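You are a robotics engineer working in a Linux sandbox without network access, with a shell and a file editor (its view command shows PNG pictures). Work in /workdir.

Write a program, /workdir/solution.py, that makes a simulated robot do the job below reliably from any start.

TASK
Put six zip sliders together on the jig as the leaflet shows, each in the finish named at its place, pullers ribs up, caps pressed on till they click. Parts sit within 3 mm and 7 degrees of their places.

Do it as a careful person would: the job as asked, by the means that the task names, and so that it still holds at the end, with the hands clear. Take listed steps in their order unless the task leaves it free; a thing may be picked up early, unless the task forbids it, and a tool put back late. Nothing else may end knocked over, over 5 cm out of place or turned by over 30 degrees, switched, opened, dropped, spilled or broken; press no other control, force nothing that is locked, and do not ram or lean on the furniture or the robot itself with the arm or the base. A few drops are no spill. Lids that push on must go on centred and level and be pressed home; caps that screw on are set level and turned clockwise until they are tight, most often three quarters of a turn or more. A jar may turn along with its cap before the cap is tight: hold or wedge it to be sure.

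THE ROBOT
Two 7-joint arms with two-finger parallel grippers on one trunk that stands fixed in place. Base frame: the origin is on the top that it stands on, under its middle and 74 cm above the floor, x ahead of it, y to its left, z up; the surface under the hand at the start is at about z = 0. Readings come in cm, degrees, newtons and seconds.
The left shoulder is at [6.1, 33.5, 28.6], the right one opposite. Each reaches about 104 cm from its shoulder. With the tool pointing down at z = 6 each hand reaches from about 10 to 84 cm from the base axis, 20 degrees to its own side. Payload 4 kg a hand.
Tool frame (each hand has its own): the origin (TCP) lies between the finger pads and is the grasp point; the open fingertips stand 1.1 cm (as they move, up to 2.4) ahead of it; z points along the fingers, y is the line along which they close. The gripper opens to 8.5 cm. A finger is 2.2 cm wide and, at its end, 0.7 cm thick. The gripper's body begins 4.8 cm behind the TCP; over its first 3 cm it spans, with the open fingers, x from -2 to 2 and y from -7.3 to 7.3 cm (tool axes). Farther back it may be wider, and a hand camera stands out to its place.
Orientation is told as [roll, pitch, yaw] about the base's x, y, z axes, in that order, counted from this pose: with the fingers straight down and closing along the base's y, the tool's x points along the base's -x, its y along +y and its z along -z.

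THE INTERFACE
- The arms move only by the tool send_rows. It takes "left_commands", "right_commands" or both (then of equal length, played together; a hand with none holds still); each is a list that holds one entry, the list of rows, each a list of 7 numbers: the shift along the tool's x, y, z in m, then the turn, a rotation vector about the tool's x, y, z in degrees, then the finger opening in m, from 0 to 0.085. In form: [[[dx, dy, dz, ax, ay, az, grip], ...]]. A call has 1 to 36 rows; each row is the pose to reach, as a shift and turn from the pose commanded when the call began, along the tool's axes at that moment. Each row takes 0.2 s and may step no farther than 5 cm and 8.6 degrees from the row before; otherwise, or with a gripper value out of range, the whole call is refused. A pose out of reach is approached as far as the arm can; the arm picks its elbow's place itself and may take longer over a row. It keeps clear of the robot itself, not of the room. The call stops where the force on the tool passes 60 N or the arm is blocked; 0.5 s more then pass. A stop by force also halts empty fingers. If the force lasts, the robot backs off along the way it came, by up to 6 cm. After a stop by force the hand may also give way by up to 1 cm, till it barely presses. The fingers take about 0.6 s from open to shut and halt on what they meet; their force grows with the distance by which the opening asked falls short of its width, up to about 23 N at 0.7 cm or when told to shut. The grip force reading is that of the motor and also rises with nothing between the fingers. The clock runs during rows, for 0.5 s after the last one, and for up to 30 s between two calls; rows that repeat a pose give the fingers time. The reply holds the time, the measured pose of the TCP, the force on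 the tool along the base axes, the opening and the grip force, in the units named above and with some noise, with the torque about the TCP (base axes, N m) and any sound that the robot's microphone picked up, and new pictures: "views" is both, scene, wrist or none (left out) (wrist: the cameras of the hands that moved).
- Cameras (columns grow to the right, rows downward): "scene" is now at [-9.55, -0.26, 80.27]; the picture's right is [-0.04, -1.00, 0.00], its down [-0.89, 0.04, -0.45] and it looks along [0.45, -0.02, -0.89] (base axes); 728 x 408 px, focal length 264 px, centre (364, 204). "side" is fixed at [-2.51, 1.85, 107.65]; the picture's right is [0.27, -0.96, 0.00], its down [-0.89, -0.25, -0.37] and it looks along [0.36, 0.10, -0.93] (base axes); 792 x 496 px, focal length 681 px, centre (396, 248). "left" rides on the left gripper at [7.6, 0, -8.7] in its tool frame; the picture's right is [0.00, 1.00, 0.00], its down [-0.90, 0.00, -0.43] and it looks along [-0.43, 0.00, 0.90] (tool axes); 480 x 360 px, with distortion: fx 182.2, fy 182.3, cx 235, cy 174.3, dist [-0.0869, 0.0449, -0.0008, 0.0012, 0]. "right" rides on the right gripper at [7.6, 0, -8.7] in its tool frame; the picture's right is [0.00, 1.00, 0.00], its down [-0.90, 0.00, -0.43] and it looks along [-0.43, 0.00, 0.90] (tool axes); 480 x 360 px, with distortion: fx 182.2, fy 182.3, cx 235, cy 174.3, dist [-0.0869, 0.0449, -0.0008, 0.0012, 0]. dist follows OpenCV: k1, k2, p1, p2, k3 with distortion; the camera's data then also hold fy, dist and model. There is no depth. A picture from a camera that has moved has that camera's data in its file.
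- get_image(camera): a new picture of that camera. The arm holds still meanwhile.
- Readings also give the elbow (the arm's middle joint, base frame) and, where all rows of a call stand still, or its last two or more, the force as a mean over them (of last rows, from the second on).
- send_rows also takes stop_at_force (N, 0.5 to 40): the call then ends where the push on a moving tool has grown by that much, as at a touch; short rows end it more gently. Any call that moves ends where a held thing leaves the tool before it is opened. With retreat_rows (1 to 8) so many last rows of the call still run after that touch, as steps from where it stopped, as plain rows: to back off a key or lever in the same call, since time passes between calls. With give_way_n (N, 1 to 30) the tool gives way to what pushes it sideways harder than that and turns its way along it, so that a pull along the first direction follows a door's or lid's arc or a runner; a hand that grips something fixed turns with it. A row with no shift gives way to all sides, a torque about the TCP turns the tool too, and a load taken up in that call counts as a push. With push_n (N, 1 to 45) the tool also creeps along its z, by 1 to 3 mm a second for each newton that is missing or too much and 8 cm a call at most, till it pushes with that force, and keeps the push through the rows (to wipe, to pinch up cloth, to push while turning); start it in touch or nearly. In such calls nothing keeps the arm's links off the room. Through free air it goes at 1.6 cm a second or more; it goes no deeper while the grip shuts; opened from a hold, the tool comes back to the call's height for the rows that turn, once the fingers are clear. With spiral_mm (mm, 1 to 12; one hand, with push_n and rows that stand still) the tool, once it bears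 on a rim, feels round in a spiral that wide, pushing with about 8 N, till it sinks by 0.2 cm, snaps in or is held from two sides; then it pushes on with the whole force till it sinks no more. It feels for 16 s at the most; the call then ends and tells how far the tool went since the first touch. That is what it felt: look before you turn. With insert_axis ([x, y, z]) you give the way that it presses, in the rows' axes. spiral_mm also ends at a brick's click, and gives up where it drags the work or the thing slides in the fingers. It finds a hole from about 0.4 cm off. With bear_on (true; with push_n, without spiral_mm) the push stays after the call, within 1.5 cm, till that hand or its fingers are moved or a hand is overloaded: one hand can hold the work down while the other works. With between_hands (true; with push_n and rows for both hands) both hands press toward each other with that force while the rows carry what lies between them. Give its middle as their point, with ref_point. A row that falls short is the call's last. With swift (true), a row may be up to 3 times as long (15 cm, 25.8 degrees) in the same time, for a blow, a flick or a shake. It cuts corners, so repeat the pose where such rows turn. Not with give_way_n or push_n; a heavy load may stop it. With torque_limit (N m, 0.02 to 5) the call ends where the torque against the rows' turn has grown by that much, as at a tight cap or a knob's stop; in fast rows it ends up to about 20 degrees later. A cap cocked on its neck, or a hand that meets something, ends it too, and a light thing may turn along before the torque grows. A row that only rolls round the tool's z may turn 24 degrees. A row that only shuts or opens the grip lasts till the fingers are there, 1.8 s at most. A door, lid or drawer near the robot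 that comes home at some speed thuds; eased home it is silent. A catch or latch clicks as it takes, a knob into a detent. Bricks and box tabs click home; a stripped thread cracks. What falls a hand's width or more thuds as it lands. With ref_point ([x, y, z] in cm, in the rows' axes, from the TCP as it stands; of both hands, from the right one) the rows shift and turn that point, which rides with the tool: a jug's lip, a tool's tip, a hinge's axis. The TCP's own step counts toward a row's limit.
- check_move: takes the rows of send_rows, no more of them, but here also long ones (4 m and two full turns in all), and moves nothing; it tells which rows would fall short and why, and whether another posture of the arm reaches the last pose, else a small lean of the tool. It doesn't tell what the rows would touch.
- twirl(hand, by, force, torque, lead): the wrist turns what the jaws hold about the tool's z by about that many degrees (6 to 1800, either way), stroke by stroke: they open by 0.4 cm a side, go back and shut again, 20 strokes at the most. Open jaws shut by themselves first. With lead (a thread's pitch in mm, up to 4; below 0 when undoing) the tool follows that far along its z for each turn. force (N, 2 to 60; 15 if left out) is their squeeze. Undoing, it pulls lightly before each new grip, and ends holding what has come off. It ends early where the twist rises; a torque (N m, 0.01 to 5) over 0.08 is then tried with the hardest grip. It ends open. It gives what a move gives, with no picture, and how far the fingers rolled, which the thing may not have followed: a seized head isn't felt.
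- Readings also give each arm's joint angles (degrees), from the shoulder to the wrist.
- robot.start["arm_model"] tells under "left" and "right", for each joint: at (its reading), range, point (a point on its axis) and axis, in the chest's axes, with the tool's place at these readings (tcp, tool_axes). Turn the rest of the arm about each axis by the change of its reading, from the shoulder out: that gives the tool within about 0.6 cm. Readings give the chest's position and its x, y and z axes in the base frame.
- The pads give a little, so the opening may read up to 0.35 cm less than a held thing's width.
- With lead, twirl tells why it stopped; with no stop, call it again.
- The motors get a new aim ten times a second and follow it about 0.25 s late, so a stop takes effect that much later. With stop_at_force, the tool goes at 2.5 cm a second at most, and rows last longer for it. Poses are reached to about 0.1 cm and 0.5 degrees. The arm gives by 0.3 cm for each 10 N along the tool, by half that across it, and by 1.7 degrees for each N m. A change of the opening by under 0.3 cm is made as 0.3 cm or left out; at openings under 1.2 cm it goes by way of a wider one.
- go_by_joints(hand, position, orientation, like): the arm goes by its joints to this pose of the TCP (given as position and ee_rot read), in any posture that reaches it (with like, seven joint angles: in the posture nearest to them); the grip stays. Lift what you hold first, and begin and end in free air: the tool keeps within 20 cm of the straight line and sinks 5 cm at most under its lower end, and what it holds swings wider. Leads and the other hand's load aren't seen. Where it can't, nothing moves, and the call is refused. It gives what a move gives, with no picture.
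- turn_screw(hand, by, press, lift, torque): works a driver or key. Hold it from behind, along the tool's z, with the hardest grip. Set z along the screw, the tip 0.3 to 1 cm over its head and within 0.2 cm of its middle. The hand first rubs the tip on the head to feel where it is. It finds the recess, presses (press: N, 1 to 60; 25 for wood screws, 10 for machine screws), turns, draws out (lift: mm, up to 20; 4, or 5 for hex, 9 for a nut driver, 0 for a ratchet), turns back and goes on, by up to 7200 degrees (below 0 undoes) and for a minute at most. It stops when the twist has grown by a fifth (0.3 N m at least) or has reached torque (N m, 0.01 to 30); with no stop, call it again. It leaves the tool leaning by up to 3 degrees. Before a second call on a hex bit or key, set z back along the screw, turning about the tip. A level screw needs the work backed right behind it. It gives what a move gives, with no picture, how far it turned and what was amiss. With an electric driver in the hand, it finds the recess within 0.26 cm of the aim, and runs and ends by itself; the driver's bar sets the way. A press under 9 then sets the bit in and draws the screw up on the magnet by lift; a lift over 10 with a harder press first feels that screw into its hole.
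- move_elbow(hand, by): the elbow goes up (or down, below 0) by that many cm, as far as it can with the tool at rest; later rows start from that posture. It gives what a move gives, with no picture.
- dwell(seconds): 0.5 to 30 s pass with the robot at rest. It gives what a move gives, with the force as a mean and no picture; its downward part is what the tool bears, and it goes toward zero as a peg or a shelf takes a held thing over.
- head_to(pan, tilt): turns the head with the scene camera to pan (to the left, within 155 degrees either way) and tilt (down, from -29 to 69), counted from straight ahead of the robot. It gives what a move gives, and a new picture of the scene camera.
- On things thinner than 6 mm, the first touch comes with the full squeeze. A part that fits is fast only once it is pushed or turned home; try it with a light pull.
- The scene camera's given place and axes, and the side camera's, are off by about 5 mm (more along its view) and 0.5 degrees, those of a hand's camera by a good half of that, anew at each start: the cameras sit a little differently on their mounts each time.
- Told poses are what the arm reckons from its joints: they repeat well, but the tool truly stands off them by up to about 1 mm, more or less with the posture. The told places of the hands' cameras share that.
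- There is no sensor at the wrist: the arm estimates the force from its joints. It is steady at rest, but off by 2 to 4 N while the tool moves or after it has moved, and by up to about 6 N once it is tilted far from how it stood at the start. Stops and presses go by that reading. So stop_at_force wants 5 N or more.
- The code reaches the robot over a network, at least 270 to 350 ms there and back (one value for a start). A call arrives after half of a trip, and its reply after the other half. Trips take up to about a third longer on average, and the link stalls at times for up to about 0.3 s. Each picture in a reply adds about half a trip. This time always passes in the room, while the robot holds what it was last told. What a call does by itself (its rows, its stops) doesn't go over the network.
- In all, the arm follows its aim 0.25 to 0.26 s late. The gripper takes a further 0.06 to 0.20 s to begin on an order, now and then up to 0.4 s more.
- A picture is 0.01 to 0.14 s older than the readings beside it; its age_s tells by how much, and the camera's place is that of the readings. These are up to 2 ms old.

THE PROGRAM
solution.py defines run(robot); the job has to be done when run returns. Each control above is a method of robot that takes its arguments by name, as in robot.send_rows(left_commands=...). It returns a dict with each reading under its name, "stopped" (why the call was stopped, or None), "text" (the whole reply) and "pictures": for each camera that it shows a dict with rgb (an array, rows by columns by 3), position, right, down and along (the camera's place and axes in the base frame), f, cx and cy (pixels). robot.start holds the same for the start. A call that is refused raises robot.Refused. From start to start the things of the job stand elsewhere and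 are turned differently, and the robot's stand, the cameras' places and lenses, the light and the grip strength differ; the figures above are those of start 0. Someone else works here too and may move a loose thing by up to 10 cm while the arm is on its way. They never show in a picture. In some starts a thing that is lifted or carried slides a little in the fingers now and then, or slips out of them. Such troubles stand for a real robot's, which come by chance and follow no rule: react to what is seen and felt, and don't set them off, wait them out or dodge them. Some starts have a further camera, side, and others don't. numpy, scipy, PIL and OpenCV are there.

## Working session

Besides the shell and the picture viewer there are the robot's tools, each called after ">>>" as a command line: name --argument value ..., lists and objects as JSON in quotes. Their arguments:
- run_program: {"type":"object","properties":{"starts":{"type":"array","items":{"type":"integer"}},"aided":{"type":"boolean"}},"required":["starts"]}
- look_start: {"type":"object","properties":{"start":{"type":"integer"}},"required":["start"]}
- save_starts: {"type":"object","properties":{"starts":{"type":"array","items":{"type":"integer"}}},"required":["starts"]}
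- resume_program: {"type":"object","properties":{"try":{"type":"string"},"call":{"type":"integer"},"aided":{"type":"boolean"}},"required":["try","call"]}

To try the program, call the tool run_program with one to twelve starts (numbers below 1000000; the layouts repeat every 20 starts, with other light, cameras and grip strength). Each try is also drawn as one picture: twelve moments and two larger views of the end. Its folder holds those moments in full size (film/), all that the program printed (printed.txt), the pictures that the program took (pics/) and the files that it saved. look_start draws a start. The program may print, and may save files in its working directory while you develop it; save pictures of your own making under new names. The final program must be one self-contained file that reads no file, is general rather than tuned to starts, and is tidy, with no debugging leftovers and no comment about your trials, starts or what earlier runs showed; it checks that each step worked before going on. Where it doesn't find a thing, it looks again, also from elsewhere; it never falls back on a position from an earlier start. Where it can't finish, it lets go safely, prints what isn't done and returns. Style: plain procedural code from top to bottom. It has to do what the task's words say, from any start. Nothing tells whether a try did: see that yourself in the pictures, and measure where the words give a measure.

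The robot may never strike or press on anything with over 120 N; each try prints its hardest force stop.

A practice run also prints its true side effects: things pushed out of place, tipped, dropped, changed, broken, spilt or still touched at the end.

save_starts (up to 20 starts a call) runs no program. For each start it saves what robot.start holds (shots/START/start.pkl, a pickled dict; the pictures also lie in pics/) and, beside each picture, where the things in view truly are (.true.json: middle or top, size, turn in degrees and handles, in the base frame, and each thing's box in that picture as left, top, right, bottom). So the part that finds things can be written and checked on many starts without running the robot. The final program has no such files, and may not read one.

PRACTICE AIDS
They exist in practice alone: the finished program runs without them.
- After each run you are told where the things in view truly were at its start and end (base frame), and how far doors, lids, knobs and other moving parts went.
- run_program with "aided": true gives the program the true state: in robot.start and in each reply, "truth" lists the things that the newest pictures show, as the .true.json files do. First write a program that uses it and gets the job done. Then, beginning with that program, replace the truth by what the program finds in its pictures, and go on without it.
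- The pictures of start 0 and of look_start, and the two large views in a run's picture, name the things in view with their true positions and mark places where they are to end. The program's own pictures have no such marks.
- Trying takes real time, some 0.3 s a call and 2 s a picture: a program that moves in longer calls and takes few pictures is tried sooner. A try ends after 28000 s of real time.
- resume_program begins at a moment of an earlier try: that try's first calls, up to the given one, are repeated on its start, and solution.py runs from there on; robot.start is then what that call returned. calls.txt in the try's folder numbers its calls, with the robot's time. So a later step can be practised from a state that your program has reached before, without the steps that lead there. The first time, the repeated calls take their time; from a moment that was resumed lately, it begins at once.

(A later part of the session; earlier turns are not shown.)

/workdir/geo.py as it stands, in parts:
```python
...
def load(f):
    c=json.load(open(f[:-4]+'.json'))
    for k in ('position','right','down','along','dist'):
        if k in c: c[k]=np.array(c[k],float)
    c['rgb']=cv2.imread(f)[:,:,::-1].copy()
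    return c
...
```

```bash
cd /workdir && cat x2.py; wc runs/022_start45/printed.txt; head -c 9000 runs/022_start45/printed.txt
```

```text
P=[('left', [[0.497, -0.8678, -0.0039, 32.92], [-0.8678, -0.497, -0.0002, 47.22], [-0.0017, 0.0035, -1.0, 7.56], [0.0, 0.0, 0.0, 1.0]]), ('left', [[0.5015, -0.8469, -0.1767, 17.05], [-0.8651, -0.4901, -0.1064, 50.01], [0.0035, 0.2062, -0.9785, 8.03], [0.0, 0.0, 0.0, 1.0]]), ('left', [[0.2019, -0.9185, -0.3399, 20.57], [-0.9665, -0.1308, -0.2206, 50.35], [0.1582, 0.3731, -0.9142, 8.52], [0.0, 0.0, 0.0, 1.0]]), ('left', [[0.2019, -0.9179, -0.3415, 17.14], [-0.9665, -0.1305, -0.2208, 42.2], [0.1582, 0.3747, -0.9136, 8.52], [0.0, 0.0, 0.0, 1.0]]), ('left', [[0.9397, -0.342, -0.0006, 32.57], [-0.342, -0.9397, -0.0016, 37.92], [0.0, 0.0017, -1.0, 7.6], [0.0, 0.0, 0.0, 1.0]]), ('left', [[0.1788, -0.9839, 0.0031, 41.4], [-0.9839, -0.1788, 0.0023, 40.62], [-0.0017, -0.0035, -1.0, 7.67], [0.0, 0.0, 0.0, 1.0]]), ('left', [[0.1719, -0.9851, 0.002, 37.94], [-0.9851, -0.1719, -0.0014, 32.43], [0.0017, -0.0017, -1.0, 7.59], [0.0, 0.0, 0.0, 1.0]]), ('left', [[0.9391, -0.3437, -0.0049, 28.1], [-0.3437, -0.9391, 0.0018, 19.73], [-0.0052, 0.0, -1.0, 7.6], [0.0, 0.0, 0.0, 1.0]]), ('left', [[0.9415, -0.3371, -0.0055, 34.97], [-0.3371, -0.9415, 0.0001, 23.08], [-0.0052, 0.0017, -1.0, 7.57], [0.0, 0.0, 0.0, 1.0]]), ('left', [[0.9409, -0.3387, -0.0006, 40.24], [-0.3387, -0.9409, -0.0016, 16.18], [-0.0, 0.0017, -1.0, 7.64], [0.0, 0.0, 0.0, 1.0]]), ('left', [[0.9379, -0.3469, -0.0015, 31.62], [-0.3469, -0.9379, 0.0061, 9.49], [-0.0035, -0.0052, -1.0, 7.57], [0.0, 0.0, 0.0, 1.0]]), ('left', [[0.9403, -0.3404, 0.001, 35.27], [-0.3404, -0.9403, -0.0022, 13.31], [0.0017, 0.0017, -1.0, 8.41], [0.0, 0.0, 0.0, 1.0]]), ('left', [[0.9403, -0.3404, 0.0033, 40.51],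 [-0.3404, -0.9403, -0.0012, 6.34], [0.0035, 0.0, -1.0, 8.39], [0.0, 0.0, 0.0, 1.0]]), ('left', [[0.7638, -0.6455, -0.0025, 27.97], [-0.6455, -0.7638, -0.0002, 2.64], [-0.0017, 0.0017, -1.0, 7.58], [0.0, 0.0, 0.0, 1.0]]), ('left', [[0.7683, -0.6401, 0.0022, 37.87], [-0.6401, -0.7683, 0.0027, 4.4], [0.0, -0.0035, -1.0, 7.62], [0.0, 0.0, 0.0, 1.0]]), ('left', [[0.7694, -0.6388, -0.0005, 40.54], [-0.6388, -0.7694, 0.0049, -3.89], [-0.0035, -0.0035, -1.0, 7.6], [0.0, 0.0, 0.0, 1.0]]), ('left', [[-0.1771, -0.9842, -0.0011, 12.51], [-0.9842, 0.1771, 0.0037, -15.41], [-0.0035, 0.0017, -1.0, 7.59], [0.0, 0.0, 0.0, 1.0]]), ('left', [[0.7683, -0.6401, 0.0027, 37.74], [-0.6401, -0.7683, -0.0022, 24.94], [0.0035, 0.0, -1.0, 7.62], [0.0, 0.0, 0.0, 1.0]]), ('left', [[0.766, -0.6428, 0.0011, 40.46], [-0.6428, -0.766, 0.0013, 16.46], [0.0, -0.0017, -1.0, 7.59], [0.0, 0.0, 0.0, 1.0]]), ('left', [[-0.1719, -0.9851, 0.0034, 12.51], [-0.9851, 0.1719, -0.0006, -15.46], [0.0, -0.0035, -1.0, 7.52], [0.0, 0.0, 0.0, 1.0]]), ('left', [[0.766, -0.6428, 0.0011, 37.79], [-0.6428, -0.766, 0.0013, 20.34], [0.0, -0.0017, -1.0, 7.7], [0.0, 0.0, 0.0, 1.0]]), ('left', [[0.766, -0.6428, -0.0013, 40.54], [-0.6428, -0.766, 0.0011, 11.84], [-0.0017, 0.0, -1.0, 7.61], [0.0, 0.0, 0.0, 1.0]]), ('left', [[0.497, -0.8678, -0.0024, 33.02], [-0.8678, -0.497, 0.0006, 0.44], [-0.0017, 0.0017, -1.0, 7.57], [0.0, 0.0, 0.0, 1.0]]), ('left', [[0.1771, -0.9842, -0.0055, 41.42], [-0.9842, -0.1771, 0.0008, 40.58], [-0.0017, 0.0052, -1.0, 7.62], [0.0, 0.0, 0.0, 1.0]]), ('left', [[0.1771, -0.9842, 0.0014, 37.92], [-0.9842, -0.1771, 0.002, 32.44], [-0.0017, -0.0017, -1.0, 7.57], [0.0, 0.0, 0.0, 1.0]]), ('left', [[0.497, -0.8678, 0.0, 25.16], [-0.8678, -0.497, 0.0, 51.26], [0.0, 0.0, -1.0, 7.55], [0.0, 0.0, 0.0, 1.0]]), ('left',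 [[0.9373, -0.3486, 0.0016, 35.92], [-0.3486, -0.9373, -0.0006, 46.94], [0.0017, 0.0, -1.0, 7.57], [0.0, 0.0, 0.0, 1.0]]), ('left', [[0.9403, -0.3404, -0.0006, 41.21], [-0.3404, -0.9403, -0.0016, 39.85], [0.0, 0.0017, -1.0, 7.62], [0.0, 0.0, 0.0, 1.0]]), ('left', [[0.1736, 0.9848, -0.0031, 35.0], [0.9848, -0.1736, 0.0023, 15.88], [0.0017, -0.0035, -1.0, 8.55], [0.0, 0.0, 0.0, 1.0]]), ('left', [[0.7672, 0.6414, 0.0038, 21.34], [0.6414, -0.7672, 0.0009, 13.7], [0.0035, 0.0017, -1.0, 8.52], [0.0, 0.0, 0.0, 1.0]]), ('left', [[0.7627, 0.6468, 0.0025, 30.05], [0.6468, -0.7627, -0.0002, 14.68], [0.0017, 0.0017, -1.0, 8.56], [0.0, 0.0, 0.0, 1.0]]), ('left', [[-0.4985, -0.8669, 0.0017, 31.15], [-0.8669, 0.4985, 0.003, 30.94], [-0.0035, 0.0, -1.0, 8.52], [0.0, 0.0, 0.0, 1.0]]), ('left', [[0.4985, -0.8669, -0.0009, 31.05], [-0.8669, -0.4985, 0.0015, 19.68], [-0.0017, -0.0, -1.0, 8.53], [0.0, 0.0, 0.0, 1.0]]), ('left', [[0.5, -0.866, 0.0033, 30.73], [-0.866, -0.5, -0.0022, 10.97], [0.0035, -0.0017, -1.0, 8.54], [0.0, 0.0, 0.0, 1.0]]), ('left', [[-0.503, -0.8458, -0.1776, 24.59], [-0.8643, 0.4927, 0.1014, 33.3], [0.0017, 0.2045, -0.9789, 9.74], [0.0, 0.0, 0.0, 1.0]]), ('left', [[0.9646, -0.0532, -0.2583, 40.23], [-0.0506, -0.9986, 0.017, 16.17], [-0.2588, -0.0034, -0.9659, 7.74], [0.0, 0.0, 0.0, 1.0]]), ('left', [[0.4985, 0.8456, -0.1913, 16.77], [0.8668, -0.4888, 0.0982, 18.29], [-0.0105, -0.2147, -0.9766, 9.86], [0.0, 0.0, 0.0, 1.0]]), ('left', [[0.5015, 0.8446, -0.1873, 24.66], [0.8651, -0.4926, 0.0948, 22.35], [-0.0122, -0.2096, -0.9777, 9.91], [0.0, 0.0, 0.0, 1.0]]), ('left', [[0.7649, 0.6441, 0.0015, 12.43], [0.6441, -0.7649, 0.0036, 9.62], [0.0035, -0.0017, -1.0, 8.47], [0.0, 0.0, 0.0, 1.0]]), ('left', [[0.7649, 0.6441, 0.0038, 21.18], [0.6441, -0.7649, 0.0009, 10.71], [0.0035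, 0.0017, -1.0, 8.54], [0.0, 0.0, 0.0, 1.0]]), ('left', [[0.9403, -0.3404, -0.0021, 26.97], [-0.3404, -0.9403, 0.0045, 13.71], [-0.0035, -0.0035, -1.0, 7.7], [0.0, 0.0, 0.0, 1.0]]), ('left', [[0.9397, -0.342, -0.0002, 32.22], [-0.342, -0.9397, -0.0055, 6.72], [0.0017, 0.0052, -1.0, 7.61], [0.0, 0.0, 0.0, 1.0]]), ('left', [[0.7894, 0.5921, -0.1624, 16.7], [0.5841, -0.8057, -0.0984, 10.67], [-0.1891, -0.0171, -0.9818, 8.26], [0.0, 0.0, 0.0, 1.0]])]
R=[('right', [[-0.1754, 0.9845, -0.0066, 15.83], [0.9845, 0.1754, -0.0029, 19.08], [-0.0017, -0.007, -1.0, 7.61], [0.0, 0.0, 0.0, 1.0]]), ('right', [[-0.7705, 0.6253, -0.1238, 30.6], [0.6374, 0.7531, -0.163, -17.22], [-0.0087, -0.2045, -0.9788, 8.08], [0.0, 0.0, 0.0, 1.0]]), ('right', [[-0.1771, 0.9842, -0.0006, 33.07], [0.9842, 0.1771, 0.0034, -15.32], [0.0035, 0.0, -1.0, 7.63], [0.0, 0.0, 0.0, 1.0]]), ('right', [[-0.1754, 0.9845, -0.0014, 32.53], [0.9845, 0.1754, -0.002, -30.64], [-0.0017, -0.0017, -1.0, 7.56], [0.0, 0.0, 0.0, 1.0]]), ('right', [[0.7694, 0.6388, 0.0025, 41.14], [0.6388, -0.7694, -0.0002, -33.37], [0.0017, 0.0017, -1.0, 7.64], [0.0, 0.0, 0.0, 1.0]]), ('right', [[0.9373, 0.3486, -0.0022, 43.5], [0.3486, -0.9373, 0.001, -24.48], [-0.0017, -0.0017, -1.0, 7.66], [0.0, 0.0, 0.0, 1.0]]), ('right', [[0.5015, 0.8651, 0.0039, 23.19], [0.8652, -0.5015, -0.0002, -13.21], [0.0017, 0.0035, -1.0, 8.39], [0.0, 0.0, 0.0, 1.0]]), ('right', [[-0.9409, 0.3387, -0.0021, 29.65], [0.3387, 0.9409, 0.0045, -7.89], [0.0035, 0.0035, -1.0, 7.66], [0.0, 0.0, 0.0, 1.0]]), ('right', [[1.0, 0.0, -0.0035, 50.3], [0.0, -1.0, -0.007, -14.72], [-0.0035, 0.007, -1.0, 7.54], [0.0, 0.0, 0.0, 1.0]]), ('right', [[0.497, 0.8678, 0.0009, 22.67], [0.8678, -0.497, 0.0015, -6.64], [0.0017, -0.0, -1.0, 8.51], [0.0, 0.0, 0.0, 1.0]]), ('right', [[-0.1754, 0.9845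, 0.0023, 19.01], [0.9845, 0.1754, -0.0031, 13.32], [-0.0035, 0.0017, -1.0, 8.49], [0.0, 0.0, 0.0, 1.0]]), ('right', [[0.7649, 0.6441, -0.0011, 17.06], [0.6441, -0.7649, 0.0013, 20.65], [-0.0, -0.0017, -1.0, 9.18], [0.0, 0.0, 0.0, 1.0]]), ('right', [[0.1754, 0.9845, 0.0, 29.18], [0.9845, -0.1754, 0.0, 13.29], [0.0, 0.0, -1.0, 9.92], [0.0, 0.0, 0.0, 1.0]]), ('right', [[0.9998, 0.0192, -0.0017, 23.32], [0.0192, -0.9998, -0.0, 11.47], [-0.0017, 0.0, -1.0, 7.97], [0.0, 0.0, 0.0, 1.0]]), ('right', [[1.0, 0.0087, -0.0, 23.76], [0.0087, -1.0, 0.0017, 17.13], [0.0, -0.0017, -1.0, 8.01], [0.0, 0.0, 0.0, 1.0]]), ('right', [[0.5045, 0.8634, -0.003, 24.63], [0.8634, -0.5045, 0.0018, 0.38], [0.0, -0.0035, -1.0, 7.55], [0.0, 0.0, 0.0, 1.0]]), ('right', [[1.0, 0.0018, 0.0052, 21.01], [0.0017, -1.0, 0.0035, -38.06], [0.0052, -0.0035, -1.0, 19.92], [0.0, 0.0, 0.0, 1.0]]), ('right', [[0.503, 0.8643, 0.0036, 32.13], [0.8643, -0.503, -0.0041, -4.97], [-0.0017, 0.0052, -1.0, 7.66], [0.0, 0.0, 0.0, 1.0]]), ('right', [[0.9385, 0.3453, 0.0012, 43.61], [0.3453, -0.9385, -0.0033, -24.52], [0.0, 0.0035, -1.0, 7.55], [0.0, 0.0, 0.0, 1.0]]), ('right', [[0.1736, 0.9848, -0.0026, 25.45], [0.9848, -0.1737, -0.0049, -15.8], [-0.0052, -0.0017, -1.0, 8.55], [0.0, 0.0, 0.0, 1.0]]), ('right', [[-0.9391, 0.3437, 0.0, 29.44], [0.3437, 0.9391, 0.0, -7.44], [0.0, 0.0, -1.0, 7.67], [0.0, 0.0, 0.0, 1.0]]), ('right', [[0.1754, 0.9845, -0.0017, 31.02], [0.9845, -0.1754, 0.0003, -2.72], [0.0, -0.0017, -1.0, 8.48], [0.0, 0.0, 0.0, 1.0]]), ('right', [[0.9325, -0.1655, 0.3211, 17.58], [-0.1494, -0.986, -0.0744, 11.56], [0.3289, 0.0214, -0.9441, 8.01], [0.0, 0.0, 0.0, 1.0]]), ('right', [[0.8634, 0.5045, -0.0006, 21.83], [0.5045, -0.8634, -0.0024, 11.42], [-0.0017, 0.0017, -1.0, 8.38], [0.0, 0.0, 0.0, 1.0]]), ('right', [[1.0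, -0.0035, 0.0035, 23.62], [-0.0035, -1.0, 0.0017, 11.36], [0.0035, -0.0017, -1.0, 7.88], [0.0, 0.0, 0.0, 1.0]]), ('right', [[0.5015, 0.8652, -0.0035, 23.8], [0.8651, -0.5015, -0.006, -0.18], [-0.007, 0.0, -1.0, 7.52], [0.0, 0.0, 0.0, 1.0]]), ('right', [[-0.1702, 0.9854, -0.0006, 18.94], [0.9854, 0.1702, 0.0034, -3.6], [0.0035, 0.0, -1.0, 8.49], [0.0, 0.0, 0.0, 1.0]]), ('right', [[0.7683, 0.6401, -0.0051, 17.12], [0.6401, -0.7683, -0.002, 3.76], [-0.0052, -0.0017, -1.0, 9.22], [0.0, 0.0, 0.0, 1.0]]), ('right', [[0.7683, 0.6401, 0.0038, 30.18], [0.6401, -0.7683, 0.0009, -2.49], [0.0035, 0.0017, -1.0, 7.58], [0.0, 0.0, 0.0, 1.0]]), ('right', [[0.7683, 0.6401, -0.0002, 32.76], [0.6401, -0.7683, -0.0025, 5.78], [-0.0017, 0.0017, -1.0, 7.59], [0.0, 0.0, 0.0, 1.0]]), ('right', [[0.7683, 0.6401, 0.0011, 24.0], [0.6401, -0.7683, -0.0013, 4.71], [0.0, 0.0017, -1.0, 7.57], [0.0, 0.0, 0.0, 1.0]]), ('right', [[0.7683, 0.6401, -0.0018, 30.08], [0.6401, -0.7683, -0.006, -2.72], [-0.0052, 0.0035, -1.0, 7.62], [0.0, 0.0, 0.0, 1.0]]), ('right', [[0.7627, 0.6468, -0.0021, 32.71], [0.6468, -0.7627, 0.0051, 5.85], [0.0017, -0.0052, -1.0, 7.64], [0.0, 0.0, 0.0, 1.0]]), ('right', [[0.7627, 0.6468, -0.0013, 23.97], [0.6468, -0.7627, -0.0011, 4.58], [-0.0017, 0.0, -1.0, 7.62], [0.0, 0.0, 0.0, 1.0]]), ('right', [[0.7638, 0.6455, 0.0002, 30.11], [0.6455, -0.7638, 0.0025, -2.58], [0.0017, -0.0017, -1.0, 7.6], [0.0, 0.0, 0.0, 1.0]]), ('right', [[0.7683, 0.6401, -0.0025, 32.66], [0.6401, -0.7683, 0.0002, 5.8], [-0.0017, -0.0017, -1.0, 7.59], [0.0, 0.0, 0.0, 1.0]]), ('right', [[0.8268, 0.2599, 0.4989, 32.53], [0.2607, -0.9629, 0.0696, 6.77], [0.4985, 0.0725, -0.8639, 6.89], [0.0, 0.0, 0.0, 1.0]]), ('right', [[1.0, -0.0087, -0.0034, 23.15], [-0.0087, -0.9999, 0.0053, 0.18], [-0.0035, -0.0052, -1.0, 7.93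], [0.0, 0.0, 0.0, 1.0]]), ('right', [[0.9999, 0.0105, 0.0, 23.75], [0.0105, -0.9999, 0.0, 0.24], [0.0, 0.0, -1.0, 7.97], [0.0, 0.0, 0.0, 1.0]]), ('right', [[1.0, 0.007, 0.0018, 23.71], [0.007, -1.0, -0.0017, 0.15], [0.0017, 0.0017, -1.0, 7.95], [0.0, 0.0, 0.0, 1.0]]), ('right', [[0.9999, 0.014, -0.0018, 23.68], [0.014, -0.9999, 0.0017, 0.24], [-0.0017, -0.0017, -1.0, 7.99], [0.0, 0.0, 0.0, 1.0]]), ('right', [[1.0, 0.0017, -0.0052, 23.68], [0.0017, -1.0, 0.0052, 0.21], [-0.0052, -0.0052, -1.0, 7.94], [0.0, 0.0, 0.0, 1.0]]), ('right', [[1.0, 0.0052, 0.0017, 23.76], [0.0052, -1.0, 0.0, 0.23], [0.0017, 0.0, -1.0, 7.98], [0.0, 0.0, 0.0, 1.0]])]
JIGPOSE=np.array([[1.0, -0.00248, 0.0, 27.82577], [0.00248, 1.0, -0.0, 8.63033], [-0.0, 0.0, 1.0, 1.89952], [0.0, 0.0, 0.0, 1.0]])
REC=[]
def log_call(job, hand, aim):
    job.calls = getattr(job, "calls", 0) + 1
    r=job.now
    REC.append((hand,r["time"],tool_pose(job,hand),r[hand+"_joint angles"],r[hand+"_elbow"],aim))
    print(job.calls,hand[0],r["time"],_r(r[hand+"_position"],0),_r(r[hand+"_joint angles"],0),_r(r[hand+"_elbow"],0),"SHORT" if "out of reach" in r["text"] else "", r["stopped"] or "")
def run(robot):
    job=begin(robot); job.board=job.jig=JIGPOSE
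    for hand in HANDS:
        move(job, hand, [shifted(job.aim[hand], z=3)]); park(job, hand)
    for hand,poses in (("left",P),("right",R)):
        for _,p in poses:
            p=np.array(p); p[2,3]=max(p[2,3],8); p[:3,:3]=Rotation.from_matrix(p[:3,:3]).as_matrix()
            travel(job,hand,p)
        travel(job,hand,hand_at((30,np.sign(job.shoulder[hand][1])*15,9),180))
        r=robot.check_move(**{hand+"_commands":[[[0,0.2*np.sign(job.shoulder[hand][1]),0,0,0,0,0.08],[0.1,0.4*np.sign(job.shoulder[hand][1]),0,0,0,90,0.08]]]}); print("CHECK",list(r.keys()),r["text"])
        for k in range(2):
            job.now=robot.move_elbow(hand=hand,by=30); print("ELBOW",job.now["text"][:300]); log_call(job,hand,job.aim[hand])
        park(job,hand)
        side=np.sign(job.shoulder[hand][1]); goal=job.aim[hand]
        try:
            job.now=robot.go_by_joints(hand=hand,position=goal[:3,3].tolist(),orientation=[0,0,wrap(180+side*20)],like=[-26,10,0,95,0,75,0]); print("JOINTS",job.now["text"][:400]); log_call(job,hand,goal)
        except robot.Refused as e: print("refused",e)
        job.aim[hand]=tool_pose(job,hand)
        # radial sweeps through the shoulder's singular place
        for x,y,yaw in ((30,43,180),(22,43,180),(20,30,180),(30,20,180),(39,5,180),(27,0,180),(22,-5,180),(22,12,180),(20,25,240),(20,43,280),(30,45,180),(39,15,100),(24,-5,60)):
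            move(job,hand,[hand_at((x,side*y,9),180+side*(yaw-180))])
    pickle.dump((REC,robot.start["arm_model"],robot.start["chest position"]),open("rec.pkl","wb"))
  197  2406 14864 runs/022_start45/printed.txt
1 l 0.9 [51.0, 54.0, 33.0] [-1.0, 30.0, 44.0, 70.0, -20.0, 88.0, -139.0] [27.0, 34.0, 65.0]  
2 l 6.2 [37.0, 48.0, 28.0] [-11.0, 6.0, 17.0, 105.0, -2.0, 69.0, 2.0] [11.0, 34.0, 70.0]  
3 l 7.5 [36.0, 48.0, 28.0] [-12.0, 6.0, 17.0, 106.0, -2.0, 69.0, 9.0] [10.0, 34.0, 70.0]  
4 r 8.6 [38.0, 1.0, 30.0] [47.0, 22.0, -1.0, 79.0, 0.0, 78.0, 132.0] [17.0, -22.0, 67.0]  
5 r 14.0 [36.0, -37.0, 29.0] [21.0, 1.0, 30.0, 110.0, -1.0, 69.0, 33.0] [7.0, -33.0, 71.0]  
6 r 16.3 [36.0, -48.0, 28.0] [14.0, 6.0, 46.0, 107.0, -5.0, 69.0, 13.0] [11.0, -33.0, 70.0]  
7 l 19.7 [33.0, 47.0, 8.0] [-27.0, 23.0, 1.0, 131.0, -1.0, 26.0, 90.0] [21.0, 41.0, 67.0]  
8 l 21.9 [17.0, 50.0, 8.0] [-46.0, 21.0, 6.0, 139.0, 4.0, 32.0, 109.0] [16.0, 44.0, 68.0]  
9 l 24.1 [21.0, 50.0, 9.0] [-44.0, 30.0, -0.0, 124.0, 6.0, 50.0, 119.0] [21.0, 48.0, 65.0]  
10 l 25.8 [17.0, 42.0, 8.0] [-39.0, 25.0, -3.0, 138.0, 4.0, 41.0, 112.0] [19.0, 45.0, 67.0]  
11 l 29.5 [33.0, 38.0, 8.0] [-3.0, 21.0, 10.0, 137.0, -10.0, 23.0, 42.0] [21.0, 34.0, 68.0]  
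12 l 32.3 [41.0, 41.0, 8.0] [-16.0, 28.0, -5.0, 120.0, 5.0, 32.0, 87.0] [25.0, 39.0, 66.0]  
13 l 34.0 [38.0, 32.0, 8.0] [-4.0, 25.0, -5.0, 128.0, 5.0, 27.0, 75.0] [23.0, 35.0, 67.0]  
14 l 37.1 [28.0, 20.0, 8.0] [41.0, 20.0, 13.0, 139.0, -11.0, 23.0, 1.0] [17.0, 24.0, 68.0]  
15 l 38.7 [35.0, 23.0, 8.0] [29.0, 24.0, 14.0, 131.0, -13.0, 27.0, 15.0] [21.0, 25.0, 67.0]  
16 l 40.4 [40.0, 16.0, 8.0] [36.0, 30.0, 14.0, 117.0, -13.0, 35.0, 6.0] [23.0, 21.0, 65.0]  
17 l 42.3 [32.0, 10.0, 8.0] [54.0, 27.0, 15.0, 124.0, -12.0, 31.0, -10.0] [18.0, 18.0, 66.0]  
18 l 44.0 [35.0, 13.0, 8.0] [44.0, 27.0, 14.0, 122.0, -12.0, 32.0, -1.0] [20.0, 20.0, 66.0]  
19 l 45.7 [41.0, 6.0, 8.0] [47.0, 34.0, 14.0, 107.0, -12.0, 40.0, -7.0] [23.0, 16.0, 63.0]  
20 l 47.7 [28.0, 3.0, 8.0] [60.0, 29.0, 9.0, 118.0, -9.0, 33.0, -5.0] [17.0, 15.0, 65.0]  
21 l 49.5 [38.0, 4.0, 8.0] [48.0, 34.0, 9.0, 108.0, -7.0, 39.0, 5.0] [22.0, 16.0, 64.0]  
22 l 51.2 [41.0, -4.0, 8.0] [54.0, 41.0, 10.0, 92.0, -9.0, 48.0, -0.0] [23.0, 11.0, 60.0]  
23 l 54.3 [12.0, -15.0, 8.0] [79.0, 40.0, -5.0, 95.0, 4.0, 46.0, 14.0] [12.0, 7.0, 61.0]  
24 l 57.9 [38.0, 25.0, 8.0] [19.0, 26.0, 7.0, 127.0, -8.0, 28.0, 34.0] [23.0, 28.0, 67.0]  
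25 l 59.8 [41.0, 16.0, 8.0] [32.0, 30.0, 9.0, 117.0, -7.0, 34.0, 21.0] [24.0, 22.0, 65.0]  
26 l 63.0 [12.0, -15.0, 8.0] [79.0, 39.0, -5.0, 96.0, 5.0, 45.0, 13.0] [11.0, 7.0, 61.0]  
27 l 66.3 [38.0, 20.0, 8.0] [27.0, 27.0, 8.0, 124.0, -7.0, 30.0, 26.0] [23.0, 25.0, 66.0]  
28 l 68.0 [41.0, 12.0, 8.0] [37.0, 32.0, 8.0, 112.0, -7.0, 37.0, 15.0] [24.0, 20.0, 64.0]  
29 l 70.1 [33.0, 0.0, 8.0] [53.0, 33.0, 4.0, 109.0, -4.0, 38.0, 14.0] [20.0, 15.0, 64.0]  
30 l 73.4 [41.0, 41.0, 8.0] [-16.0, 28.0, -5.0, 120.0, 4.0, 33.0, 88.0] [25.0, 39.0, 66.0]  
31 l 75.1 [38.0, 32.0, 8.0] [-2.0, 24.0, -4.0, 128.0, 5.0, 27.0, 74.0] [23.0, 34.0, 67.0]  
32 l 77.6 [25.0, 51.0, 8.0] [-45.0, 20.0, -1.0, 137.0, 0.0, 23.0, 103.0] [16.0, 44.0, 68.0]  
33 l 80.0 [36.0, 47.0, 8.0] [-16.0, 26.0, 11.0, 127.0, -10.0, 29.0, 55.0] [23.0, 39.0, 66.0]  
34 l 82.4 [41.0, 40.0, 8.0] [-3.0, 27.0, 12.0, 122.0, -10.0, 32.0, 42.0] [25.0, 34.0, 66.0]  
35 l 86.5 [35.0, 16.0, 9.0] [61.0, 30.0, 42.0, 125.0, -34.0, 37.0, -75.0] [17.0, 15.0, 65.0]  
36 l 89.7 [21.0, 14.0, 8.0] [78.0, 20.0, 33.0, 141.0, -26.0, 24.0, -63.0] [10.0, 19.0, 68.0]  
37 l 91.4 [30.0, 15.0, 9.0] [62.0, 24.0, 32.0, 132.0, -25.0, 30.0, -50.0] [15.0, 18.0, 67.0]  
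38 l 96.7 [31.0, 30.0, 9.0] [-3.0, 19.0, -12.0, 139.0, 11.0, 23.0, 94.0] [20.0, 34.0, 68.0]  
39 l 98.1 [31.0, 31.0, 9.0] [-6.0, 19.0, -14.0, 139.0, 13.0, 23.0, 101.0] [20.0, 35.0, 68.0]  
40 l 101.3 [31.0, 20.0, 9.0] [29.0, 21.0, 2.0, 134.0, -2.0, 26.0, 35.0] [19.0, 26.0, 68.0]  
41 l 103.2 [31.0, 11.0, 9.0] [45.0, 24.0, 4.0, 126.0, -3.0, 29.0, 22.0] [19.0, 21.0, 67.0]  
42 l 106.4 [25.0, 33.0, 10.0] [-2.0, 17.0, -10.0, 140.0, 13.0, 34.0, 102.0] [18.0, 34.0, 69.0]  
43 l 111.2 [40.0, 16.0, 8.0] [34.0, 38.0, 17.0, 103.0, -18.0, 56.0, -3.0] [28.0, 19.0, 62.0]  
44 l 114.5 [17.0, 18.0, 10.0] [77.0, 18.0, 38.0, 141.0, -22.0, 39.0, -80.0] [10.0, 20.0, 68.0]  
45 l 116.3 [25.0, 22.0, 10.0] [60.0, 22.0, 40.0, 135.0, -20.0, 41.0, -65.0] [15.0, 19.0, 67.0]  
46 l 118.6 [12.0, 10.0, 8.0] [97.0, 19.0, 28.0, 141.0, -22.0, 24.0, -89.0] [5.0, 19.0, 68.0]  
47 l 120.3 [21.0, 11.0, 9.0] [78.0, 20.0, 28.0, 137.0, -21.0, 26.0, -72.0] [10.0, 18.0, 68.0]  
48 l 123.3 [27.0, 14.0, 8.0] [50.0, 22.0, 10.0, 134.0, -9.0, 25.0, -12.0] [17.0, 21.0, 68.0]  
49 l 125.0 [32.0, 7.0, 8.0] [52.0, 29.0, 10.0, 119.0, -9.0, 33.0, -15.0] [19.0, 17.0, 65.0]  
50 l 128.0 [17.0, 11.0, 8.0] [60.0, 20.0, 12.0, 141.0, -36.0, 26.0, -52.0] [14.0, 21.0, 68.0]  
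51 l 130.7 [30.0, 15.0, 9.0] [50.0, 22.0, 17.0, 131.0, -13.0, 29.0, -22.0] [16.0, 21.0, 68.0]  
CHECK ['stopped', 'text', 'every row is in reach', 'pictures'] every row is in reach
ELBOW time: 132.2
left_position: [30.02, 14.91, 9.03]
left_ee_rot: [0.1, -0.1, 180.0]
left_contact_force: [0.7, -0.4, -3.3]
left_moment: [-0.08, -0.01, -0.21]
left_grip_width: 8.52
left_grasp_force: 0.0
left_joint angles: [50.1, 21.6, 17.1, 131.2, -13.2, 28.7, -22.5]
left_elbow: [16.5, 21.3, 67.6]
left ha
52 l 132.2 [30.0, 15.0, 9.0] [50.0, 22.0, 17.0, 131.0, -13.0, 29.0, -22.0] [16.0, 21.0, 68.0] SHORT 
ELBOW time: 133.5
left_position: [30.02, 14.91, 9.03]
left_ee_rot: [0.0, -0.1, 180.0]
left_contact_force: [0.7, -0.4, -3.4]
left_moment: [-0.08, 0.0, -0.21]
left_grip_width: 8.52
left_grasp_force: 0.0
left_joint angles: [50.1, 21.7, 17.1, 131.2, -13.2, 28.7, -22.5]
left_elbow: [16.5, 21.3, 67.6]
left hand
53 l 133.5 [30.0, 15.0, 9.0] [50.0, 22.0, 17.0, 131.0, -13.0, 29.0, -22.0] [16.0, 21.0, 68.0] SHORT 
54 l 136.6 [36.0, 48.0, 28.0] [12.0, 6.0, 43.0, 107.0, -4.0, 68.0, 13.0] [11.0, 33.0, 70.0]  
JOINTS time: 139.9
left_position: [35.95, 47.92, 28.03]
left_ee_rot: [-0.1, 0.1, -160.2]
left_contact_force: [1.3, -0.3, -3.2]
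left_moment: [-0.02, 0.13, -0.09]
left_grip_width: 8.52
left_grasp_force: 0.1
left_joint angles: [-31.1, 5.9, -4.9, 105.6, 0.6, 68.5, 6.2]
left_elbow: [9.39, 35.69, 70.41]
right_position: [35.99, -48.05, 28.09]
right_ee_rot: [0.0, 0.0, 160.1]
right_contact_force: [-0.2, -1.4, -0.
55 l 139.9 [36.0, 48.0, 28.0] [-31.0, 6.0, -5.0, 106.0, 1.0, 68.0, 6.0] [9.0, 36.0, 70.0]  
56 l 141.8 [30.0, 43.0, 9.0] [-30.0, 18.0, -9.0, 137.0, 6.0, 25.0, 16.0] [17.0, 40.0, 68.0]  
57 l 143.8 [25.0, 43.0, 9.0] [-48.0, 16.0, -23.0, 145.0, 16.0, 21.0, 11.0] [13.0, 42.0, 69.0] SHORT 
58 l 145.4 [24.0, 43.0, 9.0] [-57.0, 17.0, -35.0, 145.0, 25.0, 23.0, 1.0] [12.0, 44.0, 69.0] SHORT 
59 l 149.6 [30.0, 20.0, 9.0] [-22.0, 44.0, -75.0, 134.0, 60.0, 52.0, -95.0] [33.0, 45.0, 59.0]  
60 l 151.3 [39.0, 5.0, 9.0] [1.0, 54.0, -68.0, 104.0, 57.0, 64.0, -91.0] [40.0, 33.0, 54.0]  
61 l 153.5 [27.0, 0.0, 9.0] [16.0, 50.0, -67.0, 113.0, 57.0, 58.0, -111.0] [37.0, 25.0, 56.0]  
62 l 154.9 [22.0, -5.0, 9.0] [27.0, 51.0, -66.0, 109.0, 56.0, 59.0, -118.0] [35.0, 19.0, 56.0]  
63 l 156.7 [22.0, 12.0, 9.0] [2.0, 41.0, -73.0, 135.0, 58.0, 48.0, -118.0] [33.0, 33.0, 61.0]  
64 l 159.0 [21.0, 19.0, 9.0] [-13.0, 46.0, -86.0, 145.0, 62.0, 53.0, -154.0] [35.0, 41.0, 58.0] SHORT 
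65 l 160.1 [21.0, 19.0, 9.0] [-14.0, 45.0, -86.0, 145.0, 62.0, 53.0, -155.0] [34.0, 41.0, 59.0] SHORT 
66 l 161.2 [22.0, 20.0, 9.0] [-16.0, 45.0, -86.0, 145.0, 61.0, 53.0, -150.0] [34.0, 43.0, 59.0] SHORT 
67 l 165.4 [39.0, 15.0, 9.0] [-17.0, 74.0, -95.0, 116.0, 73.0, 87.0, -19.0] [44.0, 46.0, 41.0]  
68 l 167.5 [24.0, -5.0, 9.0] [22.0, 74.0, -92.0, 107.0, 74.0, 88.0, -9.0] [44.0, 19.0, 41.0]  
69 l 172.6 [36.0, 48.0, 28.0] [-78.0, 56.0, -113.0, 104.0, 50.0, 100.0, -57.0] [12.0, 67.0, 53.0]  
70 r 177.3 [16.0, 19.0, 8.0] [73.0, 44.0, -10.0, 86.0, 8.0, 51.0, 15.0] [15.0, -5.0, 59.0]  
71 r 180.4 [31.0, -17.0, 8.0] [19.0, 30.0, -22.0, 122.0, 20.0, 43.0, 85.0] [26.0, -27.0, 65.0]  
72 r 183.1 [33.0, -15.0, 8.0] [24.0, 26.0, -12.0, 127.0, 11.0, 28.0, 56.0] [23.0, -26.0, 66.0]  
73 r 185.2 [33.0, -31.0, 8.0] [-6.0, 21.0, -13.0, 137.0, 12.0, 23.0, 83.0] [21.0, -35.0, 68.0]  
74 r 188.3 [41.0, -33.0, 8.0] [2.0, 27.0, 4.0, 122.0, -3.0, 31.0, 44.0] [25.0, -33.0, 66.0]  
75 r 190.2 [43.0, -24.0, 8.0] [20.0, 30.0, 9.0, 116.0, -8.0, 34.0, 16.0] [26.0, -26.0, 65.0]  
76 r 192.7 [23.0, -13.0, 8.0] [50.0, 19.0, 1.0, 138.0, -0.0, 22.0, 11.0] [15.0, -23.0, 68.0]  
77 r 196.8 [30.0, -8.0, 8.0] [25.0, 30.0, -29.0, 122.0, 26.0, 33.0, 88.0] [25.0, -25.0, 65.0]  
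78 r 202.1 [36.0, -25.0, 8.0] [25.0, 24.0, 13.0, 130.0, -11.0, 27.0, 4.0] [22.0, -26.0, 67.0]  
79 r 204.4 [50.0, -15.0, 8.0] [33.0, 39.0, 16.0, 98.0, -14.0, 45.0, -10.0] [28.0, -19.0, 61.0]  
80 r 207.5 [23.0, -7.0, 9.0] [58.0, 23.0, 1.0, 129.0, -1.0, 28.0, 4.0] [15.0, -19.0, 67.0]  
81 r 209.9 [19.0, 13.0, 9.0] [68.0, 39.0, -10.0, 97.0, 8.0, 45.0, 19.0] [16.0, -9.0, 62.0]  
82 r 212.8 [17.0, 21.0, 9.0] [82.0, 44.0, 8.0, 82.0, -6.0, 54.0, -33.0] [10.0, -4.0, 59.0]  
83 r 215.3 [29.0, 13.0, 10.0] [60.0, 40.0, -4.0, 88.0, 3.0, 51.0, 14.0] [20.0, -9.0, 61.0]  
84 r 218.8 [23.0, 11.0, 8.0] [80.0
```

View /workdir/start0/pics/000_side.png

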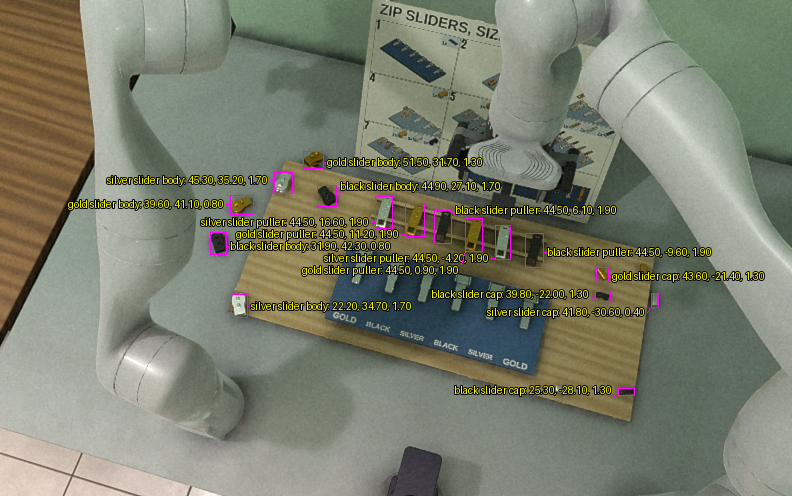

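```bash
cd /workdir && sed -n '110,200p' runs/022_start45/printed.txt | grep -E '^[0-9]+ [lr]' | sed 's/\.0//g'; python - <<'E'
import pickle,numpy as np
np.set_printoptions(precision=2,suppress=True,linewidth=200)
REC,am,ch=pickle.load(open('runs/022_start45/rec.pkl','rb'))
for h in am:
    print(h)
    for k,v in am[h].items(): print(' ',k,np.array(v).tolist())
print(ch)
E
```

```text
77 r 196.8 [30, -8, 8] [25, 30, -29, 122, 26, 33, 88] [25, -25, 65]  
78 r 202.1 [36, -25, 8] [25, 24, 13, 130, -11, 27, 4] [22, -26, 67]  
79 r 204.4 [50, -15, 8] [33, 39, 16, 98, -14, 45, -10] [28, -19, 61]  
80 r 207.5 [23, -7, 9] [58, 23, 1, 129, -1, 28, 4] [15, -19, 67]  
81 r 209.9 [19, 13, 9] [68, 39, -10, 97, 8, 45, 19] [16, -9, 62]  
82 r 212.8 [17, 21, 9] [82, 44, 8, 82, -6, 54, -33] [10, -4, 59]  
83 r 215.3 [29, 13, 10] [60, 40, -4, 88, 3, 51, 14] [20, -9, 61]  
84 r 218.8 [23, 11, 8] [80, 39, 17, 99, -16, 45, -54] [11, -7, 61]  
85 r 220.4 [24, 17, 8] [81, 44, 18, 86, -16, 52, -57] [11, -4, 59]  
86 r 223.4 [25, 0, 8] [60, 30, -0, 117, 0, 33, -1] [17, -15, 65]  
87 r 227.4 [21, -38, 20] [15, -16, 26, 140, 8, 54, 5] [-5, -36, 69]  
88 r 230.6 [32, -5, 8] [45, 30, -3, 116, 3, 34, 10] [21, -18, 65]  
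89 r 233.2 [44, -25, 8] [17, 30, 6, 116, -5, 34, 13] [26, -27, 65]  
90 r 236.2 [25, -16, 9] [34, 19, -10, 138, 10, 24, 28] [18, -26, 68]  
91 r 239.7 [29, -7, 8] [24, 31, -31, 122, 29, 34, 84] [26, -25, 65]  
92 r 243.2 [31, -3, 8] [43, 31, -10, 114, 8, 36, 22] [22, -19, 65]  
93 r 247.5 [18, 12, 8] [109, 42, 33, 102, -4, 43, -90] [-3, -6, 60]  
94 r 250.3 [22, 11, 8] [75, 37, 7, 99, -6, 45, -34] [13, -8, 62]  
95 r 252.6 [24, 11, 8] [78, 39, 15, 98, -13, 45, -57] [12, -7, 61]  
96 r 255.6 [24, -0, 8] [60, 29, -1, 118, 1, 33, -3] [16, -16, 65]  
97 r 258.1 [19, -4, 9] [56, 25, -13, 127, 11, 29, 22] [16, -19, 67]  
98 r 261.1 [17, 4, 9] [75, 28, 3, 116, -3, 36, -30] [12, -14, 66]  
99 r 263.1 [30, -3, 8] [54, 30, 4, 116, -3, 34, -9] [19, -16, 65]  
100 r 264.9 [33, 6, 8] [58, 38, 4, 99, -3, 43, -13] [20, -12, 62]  
101 r 266.6 [24, 5, 8] [67, 32, 4, 110, -3, 37, -21] [15, -12, 64]  
102 r 268.4 [30, -3, 8] [53, 30, 3, 115, -2, 35, -9] [19, -16, 65]  
103 r 270.3 [33, 6, 8] [58, 38, 4, 100, -4, 43, -12] [20, -12, 62]  
104 r 272 [24, 5, 8] [67, 32, 4, 110, -4, 38, -20] [15, -12, 64]  
105 r 273.9 [30, -3, 8] [54, 30, 3, 116, -3, 34, -8] [19, -16, 65]  
106 r 275.5 [33, 6, 8] [58, 38, 3, 99, -3, 44, -13] [20, -12, 62]  
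107 r 278.4 [33, 7, 8] [102, 41, 41, 118, 5, 14, -60] [1, -5, 60]  
108 r 281.1 [23, 0, 8] [74, 29, 16, 119, -14, 34, -49] [12, -13, 65]  
109 r 282.6 [24, 0, 8] [73, 30, 16, 118, -14, 34, -47] [13, -13, 65]  
110 r 284.1 [24, 0, 8] [74, 30, 16, 118, -13, 34, -48] [12, -13, 65]  
111 r 285.6 [24, 0, 8] [73, 29, 15, 118, -14, 34, -47] [13, -13, 65]  
112 r 287.1 [24, 0, 8] [73, 29, 15, 118, -14, 34, -47] [13, -13, 65]  
113 r 288.5 [24, 0, 8] [73, 30, 16, 118, -14, 34, -48] [13, -13, 65]  
114 r 290.6 [30, -15, 9] [48, 21, 15, 132, -11, 28, -24] [17, -22, 68]  
115 r 292.1 [30, -15, 9] [49, 21, 15, 132, -11, 28, -24] [17, -22, 68] SHORT 
116 r 293.3 [30, -15, 9] [49, 21, 15, 132, -11, 28, -24] [17, -22, 68] SHORT 
117 r 296.4 [36, -48, 28] [9, 6, 40, 107, -4, 69, 12] [11, -33, 70]  
118 r 299.9 [36, -48, 28] [-35, 6, -9, 106, 1, 69, 5] [9, -36, 70]  
119 r 301.9 [30, -43, 9] [-31, 18, -10, 137, 8, 24, 15] [17, -40, 69]  
120 r 303.9 [25, -43, 9] [-51, 16, -27, 145, 20, 22, 6] [13, -42, 69] SHORT 
121 r 305.4 [24, -43, 9] [-60, 18, -38, 145, 29, 23, -4] [12, -44, 69] SHORT 
122 r 307.3 [24, -41, 9] [-73, 28, -65, 145, 50, 34, -33] [11, -52, 66]  stopped in row 1 (right hand): the arm was blocked (upper arm on something outside); the commanded pose is now the measured one
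123 r 309.9 [39, -5, 9] [8, 45, -51, 105, 43, 53, -79] [35, -30, 59]  
124 r 311.4 [27, -0, 9] [24, 40, -49, 114, 42, 46, -98] [30, -23, 61]  
125 r 312.6 [22, 5, 9] [35, 42, -49, 109, 42, 49, -107] [29, -18, 60]  
126 r 314.4 [22, -12, 9] [12, 29, -53, 136, 43, 33, -99] [25, -30, 66]  
127 r 316.5 [21, -19, 9] [-2, 24, -58, 145, 45, 29, -126] [23, -35, 67] SHORT 
128 r 317.8 [21, -19, 9] [-7, 28, -66, 145, 51, 34, -134] [25, -36, 66] SHORT 
129 r 320.1 [21, -20, 9] [-15, 46, -86, 145, 63, 53, -150] [34, -42, 58] SHORT 
130 r 324 [39, -15, 9] [-17, 74, -94, 116, 73, 87, -19] [44, -46, 41]  
131 r 326.8 [24, 5, 9] [22, 74, -92, 108, 74, 88, -9] [44, -19, 41]  
left
  at [-0.29, 30.68, 43.71, 74.15, -20.81, 83.09, -137.66]
  range [[-175.0, 175.0], [-126.0, 126.0], [-175.0, 175.0], [2.0, 145.0], [-175.0, 175.0], [-117.0, 117.0], [-175.0, 175.0]]
  point [[6.0, 33.0, -12.83], [6.0, 33.54, 0.0], [16.73, 34.23, 18.1], [27.85, 33.83, 35.96], [43.52, 47.3, 33.24], [51.31, 54.37, 31.97], [51.33, 54.36, 15.22]]
  axis [[0.0, 0.0, -1.0], [-0.0051, 1.0, 0.0], [0.5103, 0.0026, 0.86], [-0.598, 0.7198, 0.3526], [0.7339, 0.6686, -0.1199], [-0.6734, 0.7393, -0.0001], [0.0004, 0.0002, -1.0]]
  slides [False, False, False, False, False, False, False]
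  tcp [51.33, 54.37, 1.02]
  tool_axes [[-1.0, 0.0002, -0.0004], [0.0002, 1.0, 0.0002], [0.0004, 0.0002, -1.0]]
right
  at [46.95, 23.3, -0.57, 83.16, 0.25, 73.54, 132.41]
  range [[-175.0, 175.0], [-126.0, 126.0], [-175.0, 175.0], [2.0, 145.0], [-175.0, 175.0], [-117.0, 117.0], [-175.0, 175.0]]
  point [[6.0, -33.0, -12.83], [6.39, -33.37, 0.0], [12.54, -27.72, 19.33], [17.75, -21.21, 38.65], [30.77, -6.03, 32.75], [37.62, 1.47, 29.75], [37.61, 1.48, 13.0]]
  axis [[0.0, 0.0, 1.0], [-0.7308, 0.6826, 0.0], [-0.27, -0.289, -0.9185], [-0.7369, 0.676, 0.0039], [-0.6474, -0.7075, 0.2834], [-0.7378, 0.6751, -0.0003], [-0.0002, 0.0001, 1.0]]
  slides [False, False, False, False, False, False, False]
  tcp [37.61, 1.48, -1.2]
  tool_axes [[-1.0, 0.0009, -0.0002], [0.0009, 1.0, -0.0001], [0.0002, -0.0001, -1.0]]
[-0.01, -0.01, 28.58]
```

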